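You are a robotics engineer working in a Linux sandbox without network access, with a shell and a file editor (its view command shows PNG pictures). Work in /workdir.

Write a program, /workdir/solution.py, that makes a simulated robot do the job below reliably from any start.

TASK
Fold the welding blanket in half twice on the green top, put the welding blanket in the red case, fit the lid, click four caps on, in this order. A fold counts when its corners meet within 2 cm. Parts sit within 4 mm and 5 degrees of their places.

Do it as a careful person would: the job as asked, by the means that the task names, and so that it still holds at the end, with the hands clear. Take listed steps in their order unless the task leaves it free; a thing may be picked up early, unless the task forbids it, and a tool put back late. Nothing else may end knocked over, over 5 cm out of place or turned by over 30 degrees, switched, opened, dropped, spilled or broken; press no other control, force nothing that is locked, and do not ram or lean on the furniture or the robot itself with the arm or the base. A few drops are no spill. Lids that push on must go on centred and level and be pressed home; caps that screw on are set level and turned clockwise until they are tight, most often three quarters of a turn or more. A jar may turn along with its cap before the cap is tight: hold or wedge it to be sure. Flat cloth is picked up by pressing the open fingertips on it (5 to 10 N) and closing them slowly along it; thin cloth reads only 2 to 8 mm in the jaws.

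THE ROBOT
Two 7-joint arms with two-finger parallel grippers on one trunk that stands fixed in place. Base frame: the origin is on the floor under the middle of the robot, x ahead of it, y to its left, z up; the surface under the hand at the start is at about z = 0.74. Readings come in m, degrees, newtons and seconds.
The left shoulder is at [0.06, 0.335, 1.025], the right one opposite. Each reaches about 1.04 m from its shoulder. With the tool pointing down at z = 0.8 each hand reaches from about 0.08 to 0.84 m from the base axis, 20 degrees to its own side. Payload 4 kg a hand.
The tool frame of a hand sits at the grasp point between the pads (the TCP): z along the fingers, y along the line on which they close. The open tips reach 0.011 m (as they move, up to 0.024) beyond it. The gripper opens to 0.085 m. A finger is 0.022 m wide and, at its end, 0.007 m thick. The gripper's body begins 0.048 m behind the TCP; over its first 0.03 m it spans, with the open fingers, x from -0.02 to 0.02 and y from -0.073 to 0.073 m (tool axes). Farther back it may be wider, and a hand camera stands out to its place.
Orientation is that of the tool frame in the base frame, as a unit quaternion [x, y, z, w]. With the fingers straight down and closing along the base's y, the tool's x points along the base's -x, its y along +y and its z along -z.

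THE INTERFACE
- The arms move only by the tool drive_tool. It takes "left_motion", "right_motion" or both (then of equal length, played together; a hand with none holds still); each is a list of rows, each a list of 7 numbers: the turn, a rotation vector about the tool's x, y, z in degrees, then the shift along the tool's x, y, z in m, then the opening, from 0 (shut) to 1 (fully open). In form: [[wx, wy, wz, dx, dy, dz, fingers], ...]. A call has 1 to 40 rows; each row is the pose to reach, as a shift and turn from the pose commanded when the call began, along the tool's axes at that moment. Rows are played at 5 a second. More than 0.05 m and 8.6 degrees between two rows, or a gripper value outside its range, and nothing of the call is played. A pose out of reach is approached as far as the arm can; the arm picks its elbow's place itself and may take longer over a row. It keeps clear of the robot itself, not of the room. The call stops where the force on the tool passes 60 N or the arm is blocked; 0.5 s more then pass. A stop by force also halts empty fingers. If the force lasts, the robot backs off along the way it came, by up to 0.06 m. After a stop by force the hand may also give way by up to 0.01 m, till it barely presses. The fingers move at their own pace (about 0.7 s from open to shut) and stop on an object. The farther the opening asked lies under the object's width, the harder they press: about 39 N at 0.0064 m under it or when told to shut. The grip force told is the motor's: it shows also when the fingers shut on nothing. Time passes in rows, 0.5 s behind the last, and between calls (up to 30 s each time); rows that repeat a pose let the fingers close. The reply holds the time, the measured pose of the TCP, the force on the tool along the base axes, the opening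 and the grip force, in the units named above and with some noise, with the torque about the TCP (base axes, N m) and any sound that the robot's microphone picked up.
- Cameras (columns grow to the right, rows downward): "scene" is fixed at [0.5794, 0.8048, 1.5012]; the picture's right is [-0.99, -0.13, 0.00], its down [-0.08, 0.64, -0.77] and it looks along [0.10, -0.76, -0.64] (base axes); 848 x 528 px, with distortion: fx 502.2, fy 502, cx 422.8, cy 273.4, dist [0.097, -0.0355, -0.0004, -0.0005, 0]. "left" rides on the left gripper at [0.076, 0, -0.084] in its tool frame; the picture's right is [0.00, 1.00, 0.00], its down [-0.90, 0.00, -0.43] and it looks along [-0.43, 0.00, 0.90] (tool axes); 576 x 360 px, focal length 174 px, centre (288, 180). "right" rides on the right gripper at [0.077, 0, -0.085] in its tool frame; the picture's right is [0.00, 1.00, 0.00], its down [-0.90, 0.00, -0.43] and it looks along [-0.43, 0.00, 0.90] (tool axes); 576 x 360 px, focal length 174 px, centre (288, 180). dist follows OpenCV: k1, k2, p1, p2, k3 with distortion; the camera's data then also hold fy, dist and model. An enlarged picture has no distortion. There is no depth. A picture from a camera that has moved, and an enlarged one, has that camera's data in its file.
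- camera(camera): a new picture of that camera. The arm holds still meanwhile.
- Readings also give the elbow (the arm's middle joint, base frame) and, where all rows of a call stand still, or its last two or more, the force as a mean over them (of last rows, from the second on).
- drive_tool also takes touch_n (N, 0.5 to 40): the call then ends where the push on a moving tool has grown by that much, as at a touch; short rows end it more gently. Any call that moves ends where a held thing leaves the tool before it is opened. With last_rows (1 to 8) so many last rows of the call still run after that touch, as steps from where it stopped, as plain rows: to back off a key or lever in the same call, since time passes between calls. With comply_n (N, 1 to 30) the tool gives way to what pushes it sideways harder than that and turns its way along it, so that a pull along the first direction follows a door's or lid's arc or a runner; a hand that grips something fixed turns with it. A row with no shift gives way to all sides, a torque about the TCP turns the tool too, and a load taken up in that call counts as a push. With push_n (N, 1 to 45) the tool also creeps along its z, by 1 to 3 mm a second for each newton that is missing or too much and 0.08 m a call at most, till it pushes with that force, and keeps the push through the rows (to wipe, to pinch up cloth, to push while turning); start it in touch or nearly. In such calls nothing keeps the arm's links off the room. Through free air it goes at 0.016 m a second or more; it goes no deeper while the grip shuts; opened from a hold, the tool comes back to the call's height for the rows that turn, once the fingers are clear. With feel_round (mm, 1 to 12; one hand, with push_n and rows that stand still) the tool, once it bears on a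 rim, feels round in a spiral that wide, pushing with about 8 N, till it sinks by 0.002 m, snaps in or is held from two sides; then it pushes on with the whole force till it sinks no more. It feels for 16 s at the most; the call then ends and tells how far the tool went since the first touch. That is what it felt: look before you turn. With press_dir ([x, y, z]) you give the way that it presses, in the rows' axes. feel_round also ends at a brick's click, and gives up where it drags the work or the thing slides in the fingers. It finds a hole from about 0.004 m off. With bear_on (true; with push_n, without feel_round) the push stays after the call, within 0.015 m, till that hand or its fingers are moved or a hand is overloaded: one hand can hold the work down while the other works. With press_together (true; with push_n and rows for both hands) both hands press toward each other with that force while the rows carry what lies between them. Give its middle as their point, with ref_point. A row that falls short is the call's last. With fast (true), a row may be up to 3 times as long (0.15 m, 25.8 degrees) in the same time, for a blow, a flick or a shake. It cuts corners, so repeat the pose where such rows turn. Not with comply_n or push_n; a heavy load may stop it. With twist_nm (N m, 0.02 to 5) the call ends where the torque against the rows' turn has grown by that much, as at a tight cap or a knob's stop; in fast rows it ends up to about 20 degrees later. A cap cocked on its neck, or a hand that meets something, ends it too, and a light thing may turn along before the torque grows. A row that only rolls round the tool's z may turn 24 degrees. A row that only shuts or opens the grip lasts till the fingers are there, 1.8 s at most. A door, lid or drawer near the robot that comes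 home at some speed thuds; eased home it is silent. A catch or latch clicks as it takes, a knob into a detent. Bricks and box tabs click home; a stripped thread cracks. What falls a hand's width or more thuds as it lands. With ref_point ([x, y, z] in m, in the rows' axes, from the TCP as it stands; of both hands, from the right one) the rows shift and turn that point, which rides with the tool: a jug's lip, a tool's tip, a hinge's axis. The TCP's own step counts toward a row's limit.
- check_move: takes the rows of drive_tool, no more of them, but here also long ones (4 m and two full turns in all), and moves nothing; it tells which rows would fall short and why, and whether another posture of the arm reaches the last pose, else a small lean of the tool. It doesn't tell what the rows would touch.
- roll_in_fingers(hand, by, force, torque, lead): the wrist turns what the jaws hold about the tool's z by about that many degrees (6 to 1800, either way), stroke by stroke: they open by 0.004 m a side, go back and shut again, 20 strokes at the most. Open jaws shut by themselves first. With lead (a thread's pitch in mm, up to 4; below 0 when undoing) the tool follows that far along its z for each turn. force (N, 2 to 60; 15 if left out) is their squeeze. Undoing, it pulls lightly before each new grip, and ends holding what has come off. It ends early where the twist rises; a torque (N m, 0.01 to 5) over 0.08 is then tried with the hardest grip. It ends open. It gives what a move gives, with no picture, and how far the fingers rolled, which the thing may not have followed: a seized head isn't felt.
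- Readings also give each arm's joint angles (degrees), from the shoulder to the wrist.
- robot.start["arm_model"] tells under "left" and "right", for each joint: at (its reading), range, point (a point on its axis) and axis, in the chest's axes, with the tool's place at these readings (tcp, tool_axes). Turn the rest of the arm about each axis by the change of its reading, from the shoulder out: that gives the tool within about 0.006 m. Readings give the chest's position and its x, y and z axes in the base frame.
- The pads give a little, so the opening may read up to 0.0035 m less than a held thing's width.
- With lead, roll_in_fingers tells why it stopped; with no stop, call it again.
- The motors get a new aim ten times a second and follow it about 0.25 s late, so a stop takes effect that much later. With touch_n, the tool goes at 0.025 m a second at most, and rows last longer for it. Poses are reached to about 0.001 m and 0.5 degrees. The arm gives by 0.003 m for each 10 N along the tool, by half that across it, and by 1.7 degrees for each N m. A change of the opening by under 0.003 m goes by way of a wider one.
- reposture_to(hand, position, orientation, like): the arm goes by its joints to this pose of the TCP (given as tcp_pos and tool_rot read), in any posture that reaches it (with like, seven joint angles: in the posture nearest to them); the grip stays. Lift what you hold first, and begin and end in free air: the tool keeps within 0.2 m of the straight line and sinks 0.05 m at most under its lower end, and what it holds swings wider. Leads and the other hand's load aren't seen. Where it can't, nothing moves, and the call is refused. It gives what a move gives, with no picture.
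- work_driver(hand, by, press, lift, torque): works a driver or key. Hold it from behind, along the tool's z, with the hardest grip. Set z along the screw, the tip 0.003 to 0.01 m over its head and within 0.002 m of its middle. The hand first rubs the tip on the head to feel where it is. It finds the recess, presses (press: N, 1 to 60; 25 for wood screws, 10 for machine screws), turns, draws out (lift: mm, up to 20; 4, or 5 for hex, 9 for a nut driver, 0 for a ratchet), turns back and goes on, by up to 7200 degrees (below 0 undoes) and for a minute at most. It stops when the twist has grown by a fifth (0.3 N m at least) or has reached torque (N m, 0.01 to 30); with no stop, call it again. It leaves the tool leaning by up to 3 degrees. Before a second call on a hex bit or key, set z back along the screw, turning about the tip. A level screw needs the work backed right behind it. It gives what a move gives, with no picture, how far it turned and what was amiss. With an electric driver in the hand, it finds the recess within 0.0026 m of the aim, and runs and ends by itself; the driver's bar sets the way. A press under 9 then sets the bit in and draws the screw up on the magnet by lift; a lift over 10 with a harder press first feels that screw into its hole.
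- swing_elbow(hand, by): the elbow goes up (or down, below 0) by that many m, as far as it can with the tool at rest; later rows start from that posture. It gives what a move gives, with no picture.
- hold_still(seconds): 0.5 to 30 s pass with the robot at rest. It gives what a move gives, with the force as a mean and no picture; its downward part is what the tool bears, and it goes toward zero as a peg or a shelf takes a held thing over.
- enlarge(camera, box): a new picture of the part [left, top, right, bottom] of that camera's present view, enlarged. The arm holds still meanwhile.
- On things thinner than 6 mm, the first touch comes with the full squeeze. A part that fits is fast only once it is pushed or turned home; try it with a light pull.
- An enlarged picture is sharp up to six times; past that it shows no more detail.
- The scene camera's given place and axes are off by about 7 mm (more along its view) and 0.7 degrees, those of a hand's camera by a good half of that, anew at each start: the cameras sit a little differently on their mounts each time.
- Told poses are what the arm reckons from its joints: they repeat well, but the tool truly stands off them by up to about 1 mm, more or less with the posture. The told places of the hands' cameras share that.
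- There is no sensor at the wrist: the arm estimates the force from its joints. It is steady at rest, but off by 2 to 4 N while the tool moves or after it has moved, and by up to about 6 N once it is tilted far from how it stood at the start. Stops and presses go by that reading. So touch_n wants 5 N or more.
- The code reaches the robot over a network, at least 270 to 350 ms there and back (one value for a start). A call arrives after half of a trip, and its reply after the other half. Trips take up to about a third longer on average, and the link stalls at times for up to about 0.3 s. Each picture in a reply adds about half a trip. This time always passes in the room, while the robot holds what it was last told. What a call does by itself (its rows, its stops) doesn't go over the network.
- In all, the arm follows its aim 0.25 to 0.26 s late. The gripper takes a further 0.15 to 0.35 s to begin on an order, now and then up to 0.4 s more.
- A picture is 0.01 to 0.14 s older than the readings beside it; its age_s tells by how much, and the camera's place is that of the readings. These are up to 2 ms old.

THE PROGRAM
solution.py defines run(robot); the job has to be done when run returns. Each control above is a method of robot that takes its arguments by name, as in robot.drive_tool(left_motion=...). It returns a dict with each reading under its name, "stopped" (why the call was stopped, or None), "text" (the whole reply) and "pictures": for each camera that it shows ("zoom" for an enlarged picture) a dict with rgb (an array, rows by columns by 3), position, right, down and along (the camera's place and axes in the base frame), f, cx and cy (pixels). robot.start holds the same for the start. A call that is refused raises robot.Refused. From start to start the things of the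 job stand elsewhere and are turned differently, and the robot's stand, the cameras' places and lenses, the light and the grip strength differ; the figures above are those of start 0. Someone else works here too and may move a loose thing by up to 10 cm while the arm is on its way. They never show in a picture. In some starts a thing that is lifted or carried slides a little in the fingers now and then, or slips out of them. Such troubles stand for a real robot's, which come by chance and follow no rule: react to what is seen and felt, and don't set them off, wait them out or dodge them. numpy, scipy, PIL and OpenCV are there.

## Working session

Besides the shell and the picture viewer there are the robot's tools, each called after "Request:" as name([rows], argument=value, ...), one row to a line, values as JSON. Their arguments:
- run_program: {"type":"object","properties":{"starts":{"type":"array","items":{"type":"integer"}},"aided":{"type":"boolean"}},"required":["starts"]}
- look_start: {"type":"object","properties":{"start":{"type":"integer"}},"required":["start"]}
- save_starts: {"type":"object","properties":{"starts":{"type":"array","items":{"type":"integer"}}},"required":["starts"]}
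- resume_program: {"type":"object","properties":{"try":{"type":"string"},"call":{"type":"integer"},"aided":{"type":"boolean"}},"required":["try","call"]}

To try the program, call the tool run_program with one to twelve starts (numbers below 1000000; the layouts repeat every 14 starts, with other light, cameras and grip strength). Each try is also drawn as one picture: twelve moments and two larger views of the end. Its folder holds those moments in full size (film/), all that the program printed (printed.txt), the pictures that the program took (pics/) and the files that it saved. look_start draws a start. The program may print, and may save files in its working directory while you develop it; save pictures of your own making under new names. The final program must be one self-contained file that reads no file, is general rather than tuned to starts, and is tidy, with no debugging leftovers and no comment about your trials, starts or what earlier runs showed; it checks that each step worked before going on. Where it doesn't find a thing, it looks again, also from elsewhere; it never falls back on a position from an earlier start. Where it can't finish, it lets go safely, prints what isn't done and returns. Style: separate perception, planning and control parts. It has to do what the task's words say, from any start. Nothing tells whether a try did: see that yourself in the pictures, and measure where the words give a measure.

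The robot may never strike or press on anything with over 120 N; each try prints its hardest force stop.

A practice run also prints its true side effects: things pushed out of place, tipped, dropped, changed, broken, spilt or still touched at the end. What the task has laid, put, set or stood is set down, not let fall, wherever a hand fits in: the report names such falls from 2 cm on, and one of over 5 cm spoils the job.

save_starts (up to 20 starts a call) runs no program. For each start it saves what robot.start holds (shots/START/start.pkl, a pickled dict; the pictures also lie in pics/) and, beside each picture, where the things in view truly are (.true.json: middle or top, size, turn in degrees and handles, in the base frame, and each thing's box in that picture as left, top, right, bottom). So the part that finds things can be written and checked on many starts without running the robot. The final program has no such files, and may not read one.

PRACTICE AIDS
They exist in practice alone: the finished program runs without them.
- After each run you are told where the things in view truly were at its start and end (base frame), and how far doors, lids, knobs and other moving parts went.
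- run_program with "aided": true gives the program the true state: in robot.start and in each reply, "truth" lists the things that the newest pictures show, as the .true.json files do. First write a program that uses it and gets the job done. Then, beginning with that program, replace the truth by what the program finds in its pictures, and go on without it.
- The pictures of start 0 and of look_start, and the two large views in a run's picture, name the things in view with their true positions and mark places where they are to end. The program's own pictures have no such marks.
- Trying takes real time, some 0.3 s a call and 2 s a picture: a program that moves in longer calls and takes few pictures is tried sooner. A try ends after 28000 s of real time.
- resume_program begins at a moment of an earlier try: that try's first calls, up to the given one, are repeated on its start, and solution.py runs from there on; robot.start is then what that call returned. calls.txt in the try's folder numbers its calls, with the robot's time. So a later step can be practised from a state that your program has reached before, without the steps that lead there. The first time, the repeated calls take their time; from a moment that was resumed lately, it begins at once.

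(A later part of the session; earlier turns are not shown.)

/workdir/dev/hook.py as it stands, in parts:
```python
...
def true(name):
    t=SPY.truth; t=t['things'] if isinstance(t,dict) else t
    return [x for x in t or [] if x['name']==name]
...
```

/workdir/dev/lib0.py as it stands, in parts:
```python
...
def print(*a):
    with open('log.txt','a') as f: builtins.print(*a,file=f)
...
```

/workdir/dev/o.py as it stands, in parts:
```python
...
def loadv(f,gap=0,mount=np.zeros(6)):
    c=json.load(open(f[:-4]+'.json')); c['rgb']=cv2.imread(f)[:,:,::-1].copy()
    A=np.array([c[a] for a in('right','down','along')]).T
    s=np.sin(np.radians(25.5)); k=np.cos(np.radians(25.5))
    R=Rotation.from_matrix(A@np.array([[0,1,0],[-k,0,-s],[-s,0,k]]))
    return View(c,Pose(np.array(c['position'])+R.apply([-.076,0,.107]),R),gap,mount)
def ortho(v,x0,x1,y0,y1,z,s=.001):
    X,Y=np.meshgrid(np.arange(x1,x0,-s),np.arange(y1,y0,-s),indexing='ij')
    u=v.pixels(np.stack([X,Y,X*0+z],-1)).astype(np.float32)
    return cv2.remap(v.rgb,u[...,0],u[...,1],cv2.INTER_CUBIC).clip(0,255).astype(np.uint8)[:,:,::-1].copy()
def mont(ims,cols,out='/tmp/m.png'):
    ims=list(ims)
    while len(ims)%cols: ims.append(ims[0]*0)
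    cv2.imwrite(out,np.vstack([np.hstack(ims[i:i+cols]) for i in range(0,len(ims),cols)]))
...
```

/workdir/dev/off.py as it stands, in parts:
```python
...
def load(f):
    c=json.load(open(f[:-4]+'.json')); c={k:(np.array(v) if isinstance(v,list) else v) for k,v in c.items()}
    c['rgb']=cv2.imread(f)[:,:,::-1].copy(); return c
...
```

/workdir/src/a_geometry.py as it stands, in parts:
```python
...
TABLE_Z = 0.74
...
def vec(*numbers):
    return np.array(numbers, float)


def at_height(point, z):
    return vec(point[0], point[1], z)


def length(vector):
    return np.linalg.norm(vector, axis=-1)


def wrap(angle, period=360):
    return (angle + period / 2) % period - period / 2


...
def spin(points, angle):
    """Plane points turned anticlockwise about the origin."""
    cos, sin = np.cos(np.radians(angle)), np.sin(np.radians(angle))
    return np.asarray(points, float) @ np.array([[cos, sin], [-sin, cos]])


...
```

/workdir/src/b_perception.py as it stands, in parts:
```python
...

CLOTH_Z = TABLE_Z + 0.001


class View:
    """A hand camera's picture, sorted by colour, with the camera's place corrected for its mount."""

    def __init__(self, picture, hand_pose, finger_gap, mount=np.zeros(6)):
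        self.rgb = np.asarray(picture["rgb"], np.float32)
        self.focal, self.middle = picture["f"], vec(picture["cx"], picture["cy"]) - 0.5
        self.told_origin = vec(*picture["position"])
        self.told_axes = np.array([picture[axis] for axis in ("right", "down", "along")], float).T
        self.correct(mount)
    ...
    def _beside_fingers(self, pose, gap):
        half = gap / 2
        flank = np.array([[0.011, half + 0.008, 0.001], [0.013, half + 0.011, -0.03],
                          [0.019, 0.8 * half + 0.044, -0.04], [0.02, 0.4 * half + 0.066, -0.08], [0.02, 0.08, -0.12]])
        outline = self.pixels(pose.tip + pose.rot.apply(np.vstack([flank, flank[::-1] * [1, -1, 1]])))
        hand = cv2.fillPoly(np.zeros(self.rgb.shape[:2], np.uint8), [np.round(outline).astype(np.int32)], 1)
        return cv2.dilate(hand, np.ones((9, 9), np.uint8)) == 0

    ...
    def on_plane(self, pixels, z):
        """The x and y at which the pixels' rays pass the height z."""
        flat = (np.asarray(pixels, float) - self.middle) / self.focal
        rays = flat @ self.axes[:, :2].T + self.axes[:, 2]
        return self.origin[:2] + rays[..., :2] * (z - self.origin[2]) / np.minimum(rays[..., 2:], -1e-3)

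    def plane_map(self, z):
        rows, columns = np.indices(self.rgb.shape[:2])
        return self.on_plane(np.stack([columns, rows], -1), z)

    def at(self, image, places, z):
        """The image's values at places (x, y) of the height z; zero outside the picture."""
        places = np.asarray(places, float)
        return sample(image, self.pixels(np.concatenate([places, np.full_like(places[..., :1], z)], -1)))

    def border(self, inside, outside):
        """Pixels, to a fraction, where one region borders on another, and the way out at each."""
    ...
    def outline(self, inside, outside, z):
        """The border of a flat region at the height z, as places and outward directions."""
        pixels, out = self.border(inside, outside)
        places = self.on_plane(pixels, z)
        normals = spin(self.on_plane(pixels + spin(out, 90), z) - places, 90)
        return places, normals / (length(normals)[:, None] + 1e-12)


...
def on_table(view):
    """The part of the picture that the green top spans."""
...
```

View /tmp/m.png

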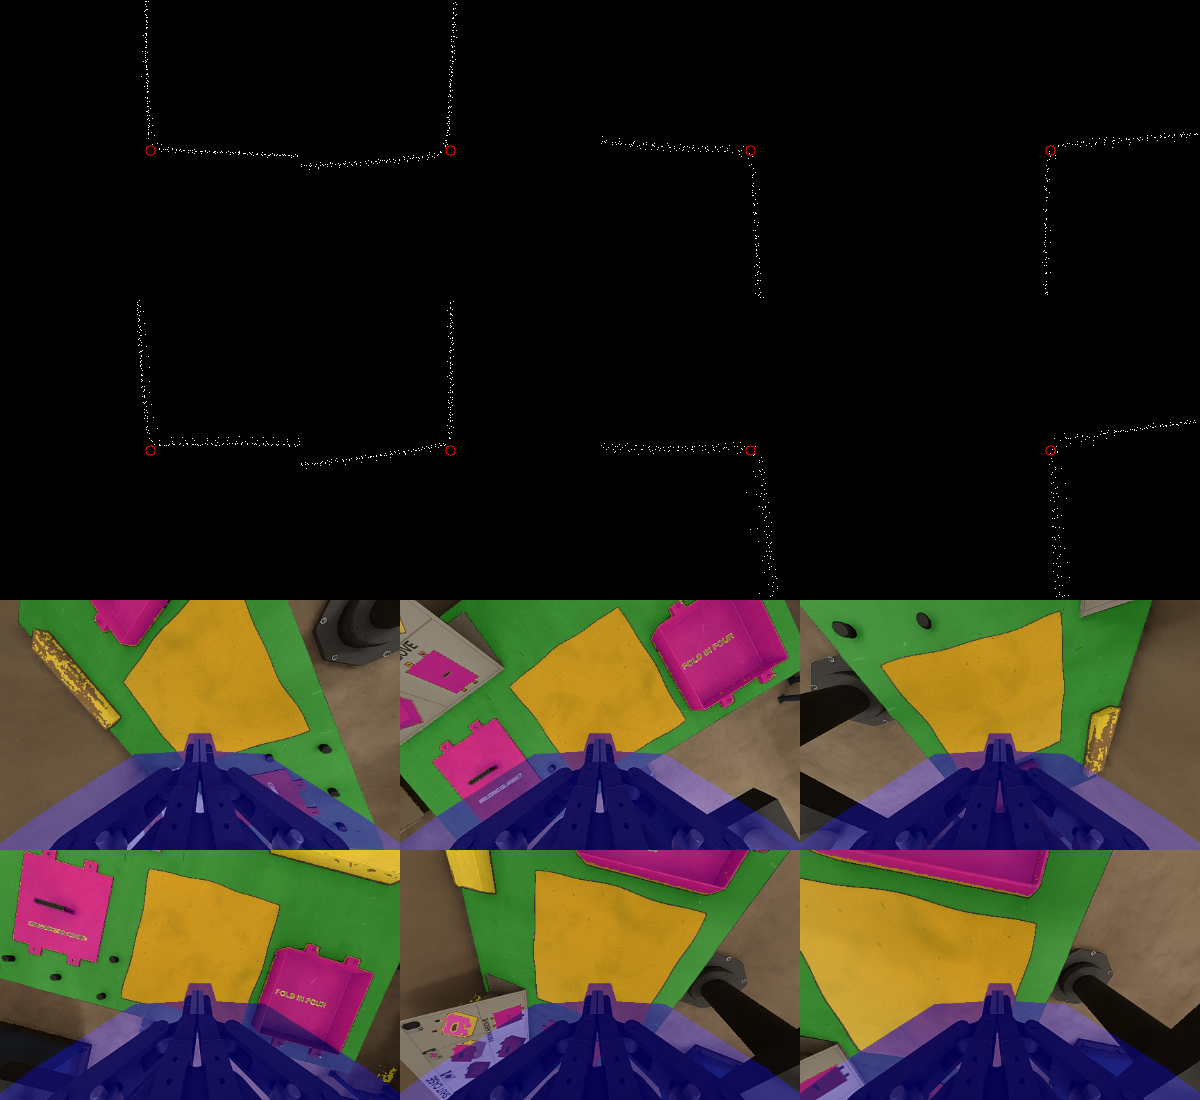

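```bash
cd /workdir; sed -i 's/\[0.019, 0.8 \* half + 0.044, -0.04\], \[0.02, 0.4 \* half + 0.066, -0.08\], \[0.02, 0.08, -0.12\]/[0.019, 0.9 * half + 0.034, -0.05], [0.02, 0.4 * half + 0.058, -0.078], [0.02, 0.08, -0.12]/' src/b_perception.py; cat > /tmp/t.py <<'E'
exec(open('/workdir/dev/o.py').read())
M=pickle.load(open('/tmp/027_start1.pkl','rb')); p='runs/027_start1/pics/'
def grid(im,s,cx,cy):
    for k in range(-16,17,2):
        a=int(round(k*.01/s)); c=(255,255,0) if k%10==0 else (160,160,160)
        cv2.line(im,(cx+a,0),(cx+a,12),c); cv2.line(im,(0,cy+a),(12,cy+a),c)
    return im
s=.0005
a=grid(ortho(loadv(p+'039_zoom.png',.05,M['left']),.76-.17,.76+.17,.515-.17,.515+.17,.744,s),s,340,340)
b=grid(ortho(loadv(p+'056_zoom.png',.05,M['right']),.715-.17,.715+.17,-.285-.17,-.285+.17,.79,s),s,340,340)
mont([a,b],2)
E
python3 /tmp/t.py
```

```text
(no output)
```

View /tmp/m.png

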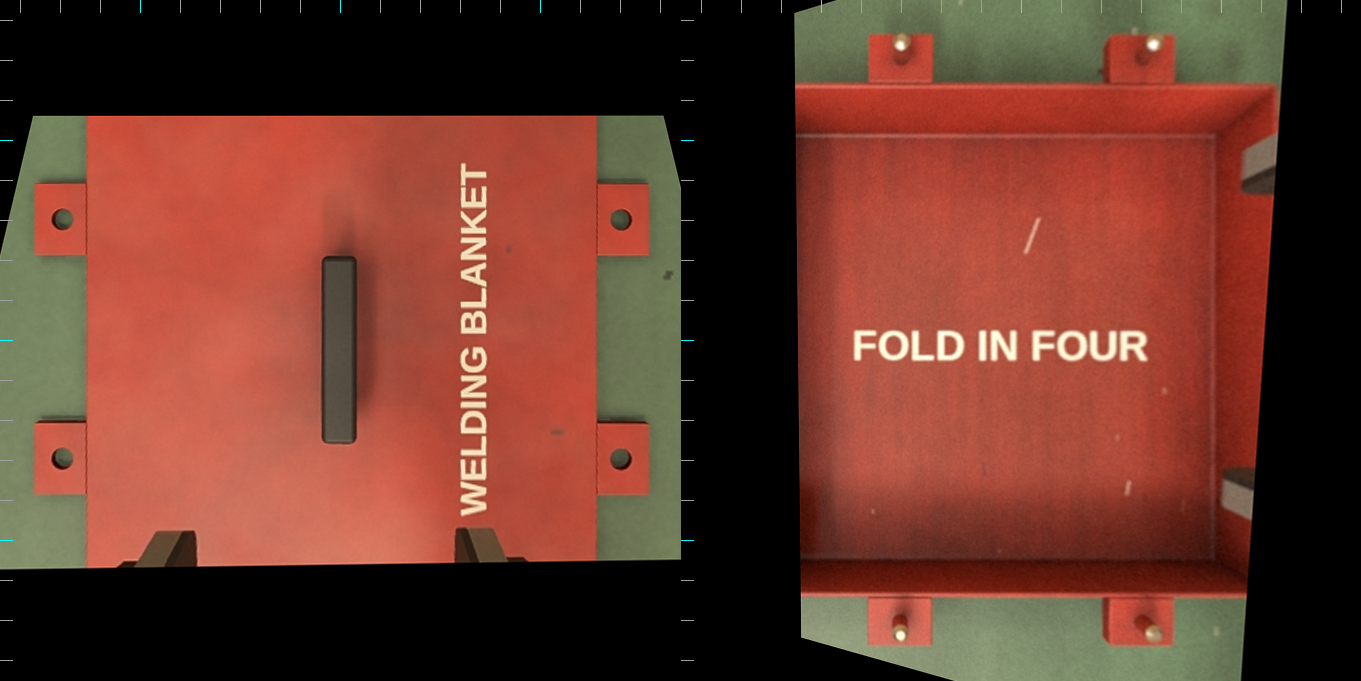

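```bash
cd /workdir; python3 - <<'E'
s=open('src/b_perception.py').read()
s=s.replace('''CLOTH_Z = TABLE_Z + 0.001
''','''CLOTH_Z = TABLE_Z + 0.001
RIM_Z = TABLE_Z + 0.0495
STUD_TOP_Z = TABLE_Z + 0.067
PLATE_HALF, PLATE_THICKNESS = 0.128, 0.0035
EAR_REACH, EAR_HALF = 0.153, 0.017
STUDS = np.array([[0.06, 0.14], [-0.06, 0.14], [0.06, -0.14], [-0.06, -0.14]])
CAP_RADIUS, CAP_HEIGHT = 0.011, 0.016

# The top face of the lid or of the case's rim. Its yaw is that of the sides that bear the ears.
Plate = namedtuple("Plate", "centre yaw z")
''')
s+='''def find_table_edge(views):
    """The x of the top's near edge."""
    places = []
    for view in views:
        beyond = view.clear & ~ndimage.binary_dilation(on_table(view))
        points, normals = view.outline(view.green, beyond, TABLE_Z)
        places.extend(points[(normals[:, 0] < -0.95) & (length(points - view.origin[:2]) < 0.25), 0])
    return np.median(places) if len(places) > 50 else None


def box_distance(points, half_sizes):
    beyond = np.abs(points) - half_sizes
    return length(np.maximum(beyond, 0)) + np.minimum(beyond.max(-1), 0)


def plate_distance(plate, points):
    """How far points lie outside (above 0) or inside the outline that lid and case share."""
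    local = np.abs(spin(np.asarray(points) - plate.centre, -plate.yaw))
    return np.minimum(box_distance(local, PLATE_HALF), box_distance(local - [STUDS[0, 0], 0], [EAR_HALF, EAR_REACH]))


def studs_of(plate):
    return plate.centre + spin(STUDS, plate.yaw)


def red_region(view, with_handle):
    """The largest red thing on the top that has a black handle (the lid) or none (the case)."""
    labels, count = ndimage.label(ndimage.binary_opening(view.red))
    table, best = on_table(view), None
    for label in 1 + np.flatnonzero(np.bincount(labels.ravel())[1:] > 2000):
        region = labels == label
        body = cv2.fillConvexPoly(np.zeros(region.shape, np.uint8),
                                  cv2.convexHull(cv2.findNonZero(region.astype(np.uint8))), 1) > 0
        inner = ndimage.distance_transform_edt(body) > 0.2 * np.sqrt(body.sum())
        black = inner & (view.redness < 0.4) & (view.light < 0.75 * np.median(view.light[region]))
        rim = ndimage.binary_dilation(body, iterations=4) & ~body & view.clear
        stands = view.green[rim].mean() > 0.4 and table[region].mean() > 0.6
        if stands and (black.sum() > 0.008 * body.sum()) == with_handle and (best is None or region.sum() > best.sum()):
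            best = ndimage.binary_fill_holes(region)
    return best


def fit_plate(view, region, z, guess=None):
    """The plate whose outline is the region's, seen from above; None if it does not fit."""
    pixels, _ = view.border(region, view.green)
    if len(pixels) < 100:
        return None

    def gaps(state):
        plate = Plate(state[:2], 400 * state[2], state[3])
        return np.append(plate_distance(plate, view.on_plane(pixels, plate.z)), 0.1 * (plate.z - z))

    if guess:
        starts = [(*guess.centre, guess.yaw / 400, z)]
    else:
        centre, _, yaw = cv2.minAreaRect(view.on_plane(pixels, z).astype(np.float32))
        starts = [(*centre, (yaw + extra) / 400, z) for extra in (0, 45, 90, 135)]
    rough = min((least_squares(gaps, start, loss="soft_l1", f_scale=0.003) for start in starts), key=lambda fit: fit.cost)
    fine = least_squares(gaps, rough.x, loss="cauchy", f_scale=0.0007)
    if np.mean(np.abs(fine.fun) < 0.003) < 0.8:
        return None
    return Plate(fine.x[:2], 400 * fine.x[2], fine.x[3])


def rough_place(view, region, z):
    return view.plane_map(z)[region].mean(0)


def lettering_side(view, lid):
    """The lid with its yaw such that the lettering lies on its -y side."""
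    band = np.stack(np.meshgrid(np.linspace(-0.08, 0.08, 60), np.linspace(0.058, 0.076, 8)), -1)
    contrast = [np.std(view.at(view.rgb[..., 1] * view.clear, lid.centre + spin(side * band, lid.yaw), lid.z))
                for side in (-1, 1)]
    return lid if contrast[0] > contrast[1] else lid._replace(yaw=lid.yaw + 180)


def find_caps(view, z=TABLE_Z):
    """The middles of the caps that stand on the surface at height z."""
    coloured = view.green | view.red | view.orange
    dark = view.clear & ~view.red & (view.redness > 0) & (view.light < 0.8 * np.median(view.light[coloured]))
    labels, _ = ndimage.label(ndimage.binary_opening(ndimage.binary_fill_holes(dark), iterations=2))
    table, caps = on_table(view), []
    for label in 1 + np.flatnonzero(np.bincount(labels.ravel())[1:] < 4000):
        blob = labels == label
        pixels, _ = view.border(blob, coloured & ~dark)
        if len(pixels) < 2.2 * np.sqrt(blob.sum()) or not table[blob].all():
            continue
        levels = np.stack([view.on_plane(pixels, z + height) for height in np.linspace(0, CAP_HEIGHT, 9)])
        fit = least_squares(lambda centre: length(levels - centre).min(0) - CAP_RADIUS, levels.mean((0, 1)),
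                            loss="soft_l1", f_scale=0.001)
        if np.percentile(np.abs(fit.fun), 80) < 0.003:
            caps.append(fit.x)
    return caps


'''
open('src/b_perception.py','w').write(s)
E
cat > /tmp/t.py <<'E'
exec(open('/workdir/dev/o.py').read())
for r in('027_start1','027_start12'):
    M=pickle.load(open(f'/tmp/{r}.pkl','rb'))
    for h in HANDS:
        F=sorted(glob.glob(f'runs/{r}/pics/*_{h}.png'))[1:]
        for i,f in enumerate(F):
            v=loadv(f,0 if i<5+(h=='left') else .05,M[h]); t=time.time(); o=[]
            for wh in(True,False):
                g=red_region(v,wh)
                if g is None: o.append('-'); continue
                p=fit_plate(v,g,.7435 if wh else RIM_Z)
                if p and wh: p=lettering_side(v,p)
                o.append(('L' if wh else 'C')+(f'{p.centre} {wrap(p.yaw):.1f} {p.z:.4f}' if p else 'rough'+str(rough_place(v,g,.75))))
            e=find_table_edge([v])
            print(f[-14:],e and round(e,4),*o,np.round(find_caps(v),4).tolist(),round(time.time()-t,2))
E
python3 /tmp/t.py
```

```text
s/007_left.png 0.5114 - - [[0.5484, 0.3714], [0.5399, 0.4283], [0.5844, 0.4187], [0.5847, 0.5511]] 0.15
s/010_left.png None L[0.761  0.5148] -0.1 0.7427 C[ 0.7155 -0.2866] 89.8 0.7895 [[0.8387, -0.1744]] 0.36
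s/012_left.png 0.5117 - - [[0.5483, 0.3729]] 0.08
s/015_left.png 0.5117 - - [] 0.07
s/018_left.png 0.5113 - - [] 0.09
s/036_left.png None L[0.7608 0.5143] -0.0 0.7428 - [[0.5846, 0.5541], [0.5979, -0.1668]] 0.23
s/038_left.png None L[0.7603 0.5144] -0.0 0.7433 - [] 0.21
s/042_left.png None L[0.7605 0.5144] -0.0 0.7432 - [] 0.22
s/047_left.png None - Crough[0.8272 0.5151] [[0.8263, 0.6794]] 0.25
/022_right.png 0.5104 - C[ 0.7167 -0.0383] 159.7 1.0693 [] 0.25
/024_right.png None L[0.7612 0.5145] -0.2 0.7432 Crough[ 0.7848 -0.3114] [[0.5852, 0.5522], [0.5851, 0.4188], [0.5406, 0.4286], [0.5486, 0.3723]] 0.32
/027_right.png 0.5105 - - [[0.636, -0.1673], [0.6286, -0.1439], [0.6059, -0.1446]] 0.12
/029_right.png 0.5107 - - [] 0.13
/032_right.png 0.5108 - - [[0.785, -0.1406], [0.7828, -0.1556], [0.8435, -0.1712]] 0.1
/055_right.png 0.5109 - C[ 0.7163 -0.2846] 89.9 0.7889 [] 0.15
/059_right.png 0.5111 - - [] 0.11
s/005_left.png 0.5115 - Crough[ 0.8096 -0.4114] [[0.5487, 0.1305], [0.6726, 0.1164], [0.5698, 0.2774]] 0.17
s/008_left.png None L[0.7757 0.3001] -89.9 0.7436 Crough[ 0.7051 -0.5081] [] 0.31
s/010_left.png 0.5116 - - [[0.6724, 0.118], [0.5483, 0.1317]] 0.09
s/013_left.png 0.5113 - - [[0.6719, 0.1176], [0.5481, 0.1312]] 0.08
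s/016_left.png 0.5111 - - [] 0.1
s/034_left.png None L[0.7745 0.3001] -89.8 0.7436 - [[0.6721, 0.1179], [0.5871, 0.4265], [0.5483, 0.1317]] 0.2
s/036_left.png 0.5114 L[0.7744 0.3003] -89.8 0.7440 - [[0.5688, 0.2794], [0.5867, 0.427]] 0.28
s/040_left.png None L[0.7743 0.3004] -89.8 0.7439 - [[0.5688, 0.2796]] 0.23
s/045_left.png None - C[0.7738 0.2993] 89.9 0.7735 [[0.5699, 0.2791]] 0.24
/020_right.png 0.5123 - C[ 0.7526 -0.207 ] 178.1 1.0736 [] 0.22
/022_right.png None L[0.7759 0.2996] -89.8 0.7428 Crough[ 0.7277 -0.5181] [[0.5884, 0.4257], [0.6733, 0.1159], [0.5706, 0.2765], [0.5501, 0.129]] 0.32
/025_right.png 0.5123 - - [[0.794, -0.3701], [0.7723, -0.3464], [0.6893, -0.37], [0.6673, -0.3697]] 0.13
/027_right.png 0.5122 - - [[0.6194, -0.3293]] 0.11
/030_right.png 0.512 - C[ 0.4541 -0.3442] -5.5 0.9268 [[0.8005, -0.3073]] 0.18
```

```bash
cd /workdir; python3 - <<'E'
s=open('src/b_perception.py').read()
s=s.replace("    if np.mean(np.abs(fine.fun) < 0.003) < 0.8:","    if np.mean(np.abs(fine.fun) < 0.003) < 0.8 or abs(fine.x[3] - z) > 0.03:")
s=s.replace('''        if np.percentile(np.abs(fit.fun), 80) < 0.003:
''','''        around = levels[4] - fit.x
        if np.percentile(np.abs(fit.fun), 80) < 0.0025 and length(np.mean(around / length(around)[:, None], 0)) < 0.35:
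''')
s=s.replace('''def fit_plate(''','''def region_of(view, plate):
    """The red part of the picture about where the plate is thought to be."""
    near = plate_distance(plate, view.plane_map(plate.z)) < 0.03
    return ndimage.binary_fill_holes(ndimage.binary_opening(view.red & near))


def fit_plate(''')
open('src/b_perception.py','w').write(s)
E
cat > /tmp/t2.py <<'E'
exec(open('/workdir/dev/o.py').read())
r='027_start12'; M=pickle.load(open(f'/tmp/{r}.pkl','rb')); ims=[]
for f,c in(('013',(.671,.117)),('013',(.547,.131)),('034',(.671,.117)),('034',(.585,.427)),('040',(.567,.279)),('010',(.671,.117))):
    v=loadv(f'runs/{r}/pics/{f}_left.png',0,M['left']); u=v.pixels(vec(*c,.748)); x,y=int(u[0])-20,int(u[1])-20
    im=cv2.resize(cv2.copyMakeBorder(v.rgb[:,:,::-1],20,20,20,20,0)[y+20:y+60,x+20:x+60]*1.5,None,fx=6,fy=6,interpolation=cv2.INTER_CUBIC).clip(0,255).astype(np.uint8)
    for z in(.74,.756):
        for a in range(0,360,15):
            q=(v.pixels(at_height(c+spin([.011,0],a),z))-[x,y]+.5)*6; cv2.circle(im,(int(q[0]),int(q[1])),1,(0,255,255))
    ims.append(im)
mont(ims,6)
E
python3 /tmp/t2.py; python3 /tmp/t.py | cut -c1-200 | grep -E "\[\[" 
```

```text
s/007_left.png 0.5114 - - [[0.5484, 0.3714], [0.5399, 0.4283], [0.5844, 0.4187], [0.5847, 0.5511]] 0.2
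s/036_left.png None L[0.7608 0.5143] -0.0 0.7428 - [[0.5846, 0.5541]] 0.24
/024_right.png None L[0.7612 0.5145] -0.2 0.7432 Crough[ 0.7848 -0.3114] [[0.5852, 0.5522], [0.5851, 0.4188], [0.5406, 0.4286], [0.5486, 0.3723]] 0.32
s/005_left.png 0.5115 - Crough[ 0.8096 -0.4114] [[0.5487, 0.1305], [0.6726, 0.1164], [0.5698, 0.2774]] 0.18
s/010_left.png 0.5116 - - [[0.6724, 0.118], [0.5483, 0.1317]] 0.1
s/013_left.png 0.5113 - - [[0.6719, 0.1176], [0.5481, 0.1312]] 0.08
s/034_left.png None L[0.7745 0.3001] -89.8 0.7436 - [[0.6721, 0.1179], [0.5871, 0.4265], [0.5483, 0.1317]] 0.19
s/036_left.png 0.5114 L[0.7744 0.3003] -89.8 0.7440 - [[0.5688, 0.2794], [0.5867, 0.427]] 0.28
s/040_left.png None L[0.7743 0.3004] -89.8 0.7439 - [[0.5688, 0.2796]] 0.23
s/045_left.png None - C[0.7738 0.2993] 89.9 0.7735 [[0.5699, 0.2791]] 0.25
/022_right.png None L[0.7759 0.2996] -89.8 0.7428 Crough[ 0.7277 -0.5181] [[0.5884, 0.4257], [0.6733, 0.1159], [0.5706, 0.2765], [0.5501, 0.129]] 0.29
```

View /tmp/m.png

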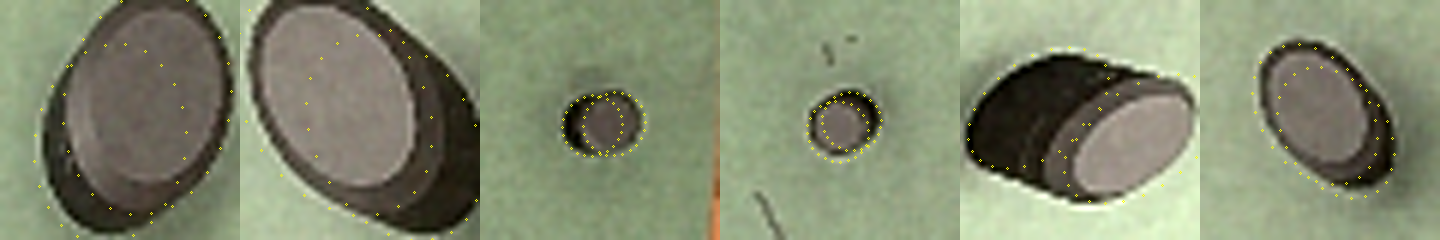

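```bash
cd /workdir; python3 - <<'E'
s=open('src/b_perception.py').read()
s=s[:s.index('def find_caps(')]
s+='''def find_caps(view, z=TABLE_Z):
    """The middles of the caps that stand on the surface at height z."""
    coloured = view.green | view.red | view.orange
    if not coloured.any():
        return []
    dark = ~view.red & (view.light < 0.45 * np.median(view.light[coloured]))
    black = view.clear & (dark | ~coloured)
    labels, _ = ndimage.label(ndimage.binary_opening(ndimage.binary_fill_holes(black), iterations=2))
    heights = np.append(np.linspace(0, CAP_HEIGHT - 0.0025, 8), CAP_HEIGHT)
    radii = np.append(np.full(8, CAP_RADIUS), CAP_RADIUS - 0.002)[:, None]
    table, caps = on_table(view), []
    for label in 1 + np.flatnonzero(np.bincount(labels.ravel())[1:] < 4000):
        blob = labels == label
        if dark[blob].mean() < 0.05 or table[blob].mean() < 0.8:
            continue
        pixels, _ = view.border(blob, view.clear & ~black)
        if len(pixels) < 2 * np.sqrt(blob.sum()):
            continue
        levels = np.stack([view.on_plane(pixels, z + height) for height in heights])
        fit = least_squares(lambda centre: (length(levels - centre) - radii).min(0), levels.mean((0, 1)),
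                            loss="soft_l1", f_scale=0.001)
        around = levels[4] - fit.x
        if np.percentile(np.abs(fit.fun), 80) < 0.0025 and length(np.mean(around / length(around)[:, None], 0)) < 0.4:
            caps.append(fit.x)
    return caps


'''
open('src/b_perception.py','w').write(s)
E
python3 /tmp/t.py | cut -c1-200 | grep -E "\[\["; cat > /tmp/t3.py <<'E'
exec(open('/workdir/dev/o.py').read())
for s in range(20):
    v=loadv(f'shots/{s}/pics/000_left.png',.085)
    T=np.array([t['centre'][:2] for t in json.load(open(f'shots/{s}/pics/000_left.true.json'))['things'] if t['name']=='black cap'])
    c=find_caps(v); vis=v.at(v.clear,T,.75)>.5
    print(s,len(c),vis.sum(),[int(1000*length(T-x).min()) for x in c],[t.tolist() for t in T[vis] if not c or length(np.array(c)-t).min()>.02])
E
python3 /tmp/t3.py
```

```text
s/007_left.png 0.5114 - - [[0.5481, 0.3729], [0.5395, 0.4303], [0.5841, 0.421], [0.5842, 0.5541]] 0.13
s/012_left.png 0.5117 - - [[0.5476, 0.3731]] 0.07
s/036_left.png None L[0.7608 0.5143] -0.0 0.7428 - [[0.5841, 0.5545], [0.5842, 0.4203]] 0.22
/024_right.png None L[0.7612 0.5145] -0.2 0.7432 Crough[ 0.7848 -0.3114] [[0.5843, 0.5558], [0.5838, 0.422], [0.5388, 0.4318], [0.5474, 0.3741]] 0.29
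s/005_left.png 0.5115 - Crough[ 0.8096 -0.4114] [[0.5485, 0.1317], [0.6728, 0.1179], [0.5693, 0.2798]] 0.18
s/010_left.png 0.5116 - - [[0.6722, 0.1183], [0.5476, 0.132]] 0.08
s/013_left.png 0.5113 - - [[0.6723, 0.1179], [0.5478, 0.1314]] 0.08
s/034_left.png None L[0.7745 0.3001] -89.8 0.7436 - [[0.6721, 0.1172], [0.5866, 0.427], [0.5479, 0.1308]] 0.17
s/036_left.png 0.5114 L[0.7744 0.3003] -89.8 0.7440 - [[0.5674, 0.2798], [0.586, 0.4278]] 0.29
s/040_left.png None L[0.7743 0.3004] -89.8 0.7439 - [[0.5675, 0.28]] 0.22
s/045_left.png None - C[0.7738 0.2993] 89.9 0.7735 [[0.5682, 0.2795]] 0.28
/022_right.png None L[0.7759 0.2996] -89.8 0.7428 Crough[ 0.7277 -0.5181] [[0.5885, 0.4256], [0.6731, 0.1167], [0.57, 0.2782], [0.5491, 0.1304]] 0.32
0 0 4 [] [[0.551, 0.202], [0.547, 0.325], [0.554, 0.252], [0.568, 0.399]]
1 1 4 [5] [[0.538, 0.43], [0.583, 0.421], [0.547, 0.373]]
2 1 4 [5] [[0.563, 0.335], [0.553, 0.262], [0.534, 0.177]]
3 2 4 [0, 3] [[0.544, 0.284], [0.568, 0.396]]
4 0 2 [] [[0.571, 0.295], [0.583, 0.382]]
5 1 4 [4] [[0.553, 0.28], [0.581, 0.429], [0.579, 0.328]]
6 3 4 [3, 2, 2] [[0.552, 0.225]]
7 4 4 [6, 6, 6, 6] []
8 4 4 [4, 4, 4, 4] []
9 2 3 [1, 3] [[0.588, 0.351]]
10 2 3 [6, 4] [[0.55, 0.167]]
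11 2 3 [4, 3] [[0.567, 0.424]]
12 3 3 [3, 4, 7] []
13 2 3 [3, 3] [[0.623, 0.122]]
14 0 4 [] [[0.551, 0.202], [0.547, 0.325], [0.554, 0.252], [0.568, 0.399]]
15 1 4 [4] [[0.538, 0.43], [0.583, 0.421], [0.547, 0.373]]
16 2 4 [7, 6] [[0.563, 0.335], [0.553, 0.262]]
17 2 4 [4, 3] [[0.544, 0.284], [0.568, 0.396]]
18 0 2 [] [[0.571, 0.295], [0.583, 0.382]]
19 4 4 [6, 6, 6, 7] []
```

```bash
cd /workdir; cat > /tmp/t4.py <<'E'
exec(open('/workdir/dev/o.py').read())
ims=[];ms=[]
for s,c in((0,(.551,.202)),(1,(.538,.43)),(4,(.571,.295)),(2,(.553,.262)),(5,(.553,.28)),(18,(.571,.295))):
    v=loadv(f'shots/{s}/pics/000_left.png',.085); u=v.pixels(vec(*c,.748)); x,y=int(u[0])-12,int(u[1])-12
    col=v.green|v.red|v.orange; m=np.median(v.light[col]); print(m,v.light[y:y+24,x:x+24].min(),v.light[y+12,x+12],v.redness[y+12,x+12],np.median(v.redness[v.green]))
    ims.append(cv2.resize(v.rgb[y:y+24,x:x+24,::-1].astype(np.uint8),None,fx=8,fy=8,interpolation=0))
    k=np.stack([~col,v.green,v.light<.45*m],-1).astype(np.uint8)*255
    ms.append(cv2.resize(k[y:y+24,x:x+24],None,fx=8,fy=8,interpolation=0))
mont(ims+ms,6)
E
python3 /tmp/t4.py
```

```text
146.04352 86.37475 90.677475 0.061702702 -0.14140554
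128.48419 64.049225 79.64682 0.09939754 -0.10989374
99.72783 41.56122 67.97081 0.097162075 -0.11032879
128.1861 62.75723 79.14409 0.020467857 -0.155178
127.75831 62.26472 76.59565 0.029785821 -0.1773998
110.664154 60.81527 64.39543 0.0067162956 -0.18754649
```

View /tmp/m.png

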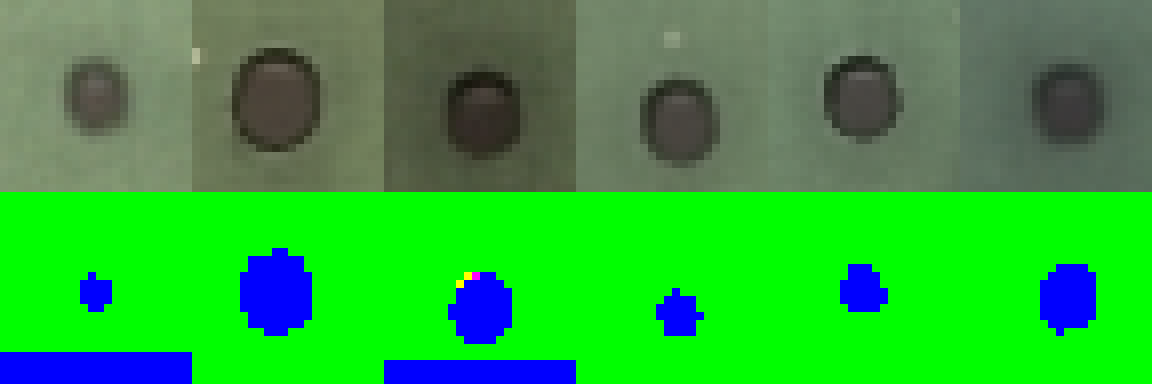

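```bash
cd /workdir; python3 - <<'E'
s=open('src/b_perception.py').read()
a=s.index('    coloured = view.green | view.red'); b=s.index('    labels, _ = ndimage.label(ndimage.binary_opening(ndimage.binary_fill_holes(black)')
s=s[:a]+'''    shade = view.light / nearby_mean(view.light, view.green)
    plain = view.redness > nearby_mean(view.redness, view.green) + 0.08
    black = view.clear & ~view.red & ~view.orange & (plain | (shade < 0.45))
'''+s[b:]
s=s.replace("if dark[blob].mean() < 0.05 or table[blob].mean() < 0.8:","if np.percentile(shade[blob], 10) > 0.8 or table[blob].mean() < 0.6:")
s=s.replace('''def find_caps(''','''def nearby_mean(image, mask):
    weights, total = (cv2.blur(layer.astype(np.float32), (91, 91)) for layer in (mask, image * mask))
    return (total + 1e-4) / (weights + 1e-4)


def find_caps(''')
s=s.replace("if np.percentile(np.abs(fit.fun), 80) < 0.0025 and length(np.mean(around / length(around)[:, None], 0)) < 0.4:",
"""all_round = length(np.mean(around / length(around)[:, None], 0)) < 0.4
        if all_round and np.percentile(np.abs(fit.fun), 80) < 0.002 + 0.002 * (view.origin[2] - z):""")
open('src/b_perception.py','w').write(s)
E
python3 /tmp/t.py | cut -c1-200 | grep -E "\[\[" | sed -E 's/ .*\[\[/ [[/'; python3 /tmp/t3.py
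```

```text
s/007_left.png [[0.5481, 0.3729], [0.5395, 0.4302], [0.5841, 0.4209], [0.5841, 0.5539]] 0.13
s/012_left.png [[0.5476, 0.3731]] 0.07
s/036_left.png [[0.5842, 0.5544], [0.5841, 0.4206]] 0.16
/024_right.png [[0.5841, 0.5556], [0.5837, 0.4217], [0.539, 0.4316], [0.5475, 0.374]] 0.28
s/005_left.png [[0.5485, 0.1318], [0.6727, 0.1179], [0.5692, 0.2797]] 0.16
s/010_left.png [[0.6722, 0.1183], [0.5476, 0.132]] 0.07
s/013_left.png [[0.6724, 0.1179], [0.5475, 0.1316]] 0.08
s/034_left.png [[0.6721, 0.1173], [0.5866, 0.4272], [0.5477, 0.1309]] 0.14
s/036_left.png [[0.5674, 0.2798], [0.5861, 0.4278]] 0.23
s/040_left.png [[0.5674, 0.28]] 0.21
s/045_left.png [[0.5681, 0.2796]] 0.23
/022_right.png [[0.5884, 0.4256], [0.6731, 0.1167], [0.57, 0.2781], [0.5491, 0.1303]] 0.28
0 3 4 [6, 3, 4] [[0.568, 0.399]]
1 4 4 [5, 7, 6, 5] []
2 4 4 [5, 4, 5, 4] []
3 4 4 [0, 2, 2, 2] []
4 1 2 [3] [[0.583, 0.382]]
5 4 4 [3, 4, 4, 4] []
6 4 4 [3, 4, 2, 2] []
7 4 4 [6, 6, 6, 5] []
8 4 4 [4, 4, 4, 4] []
9 2 3 [3, 1] [[0.525, 0.15]]
10 3 3 [6, 6, 4] []
11 3 3 [6, 4, 3] []
12 3 3 [3, 4, 7] []
13 2 3 [3, 4] [[0.623, 0.122]]
14 3 4 [7, 6, 7] [[0.568, 0.399]]
15 3 4 [3, 1, 4] [[0.583, 0.421]]
16 4 4 [7, 6, 6, 6] []
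17 4 4 [4, 2, 3, 2] []
18 2 2 [2, 3] []
19 4 4 [6, 6, 6, 6] []
```

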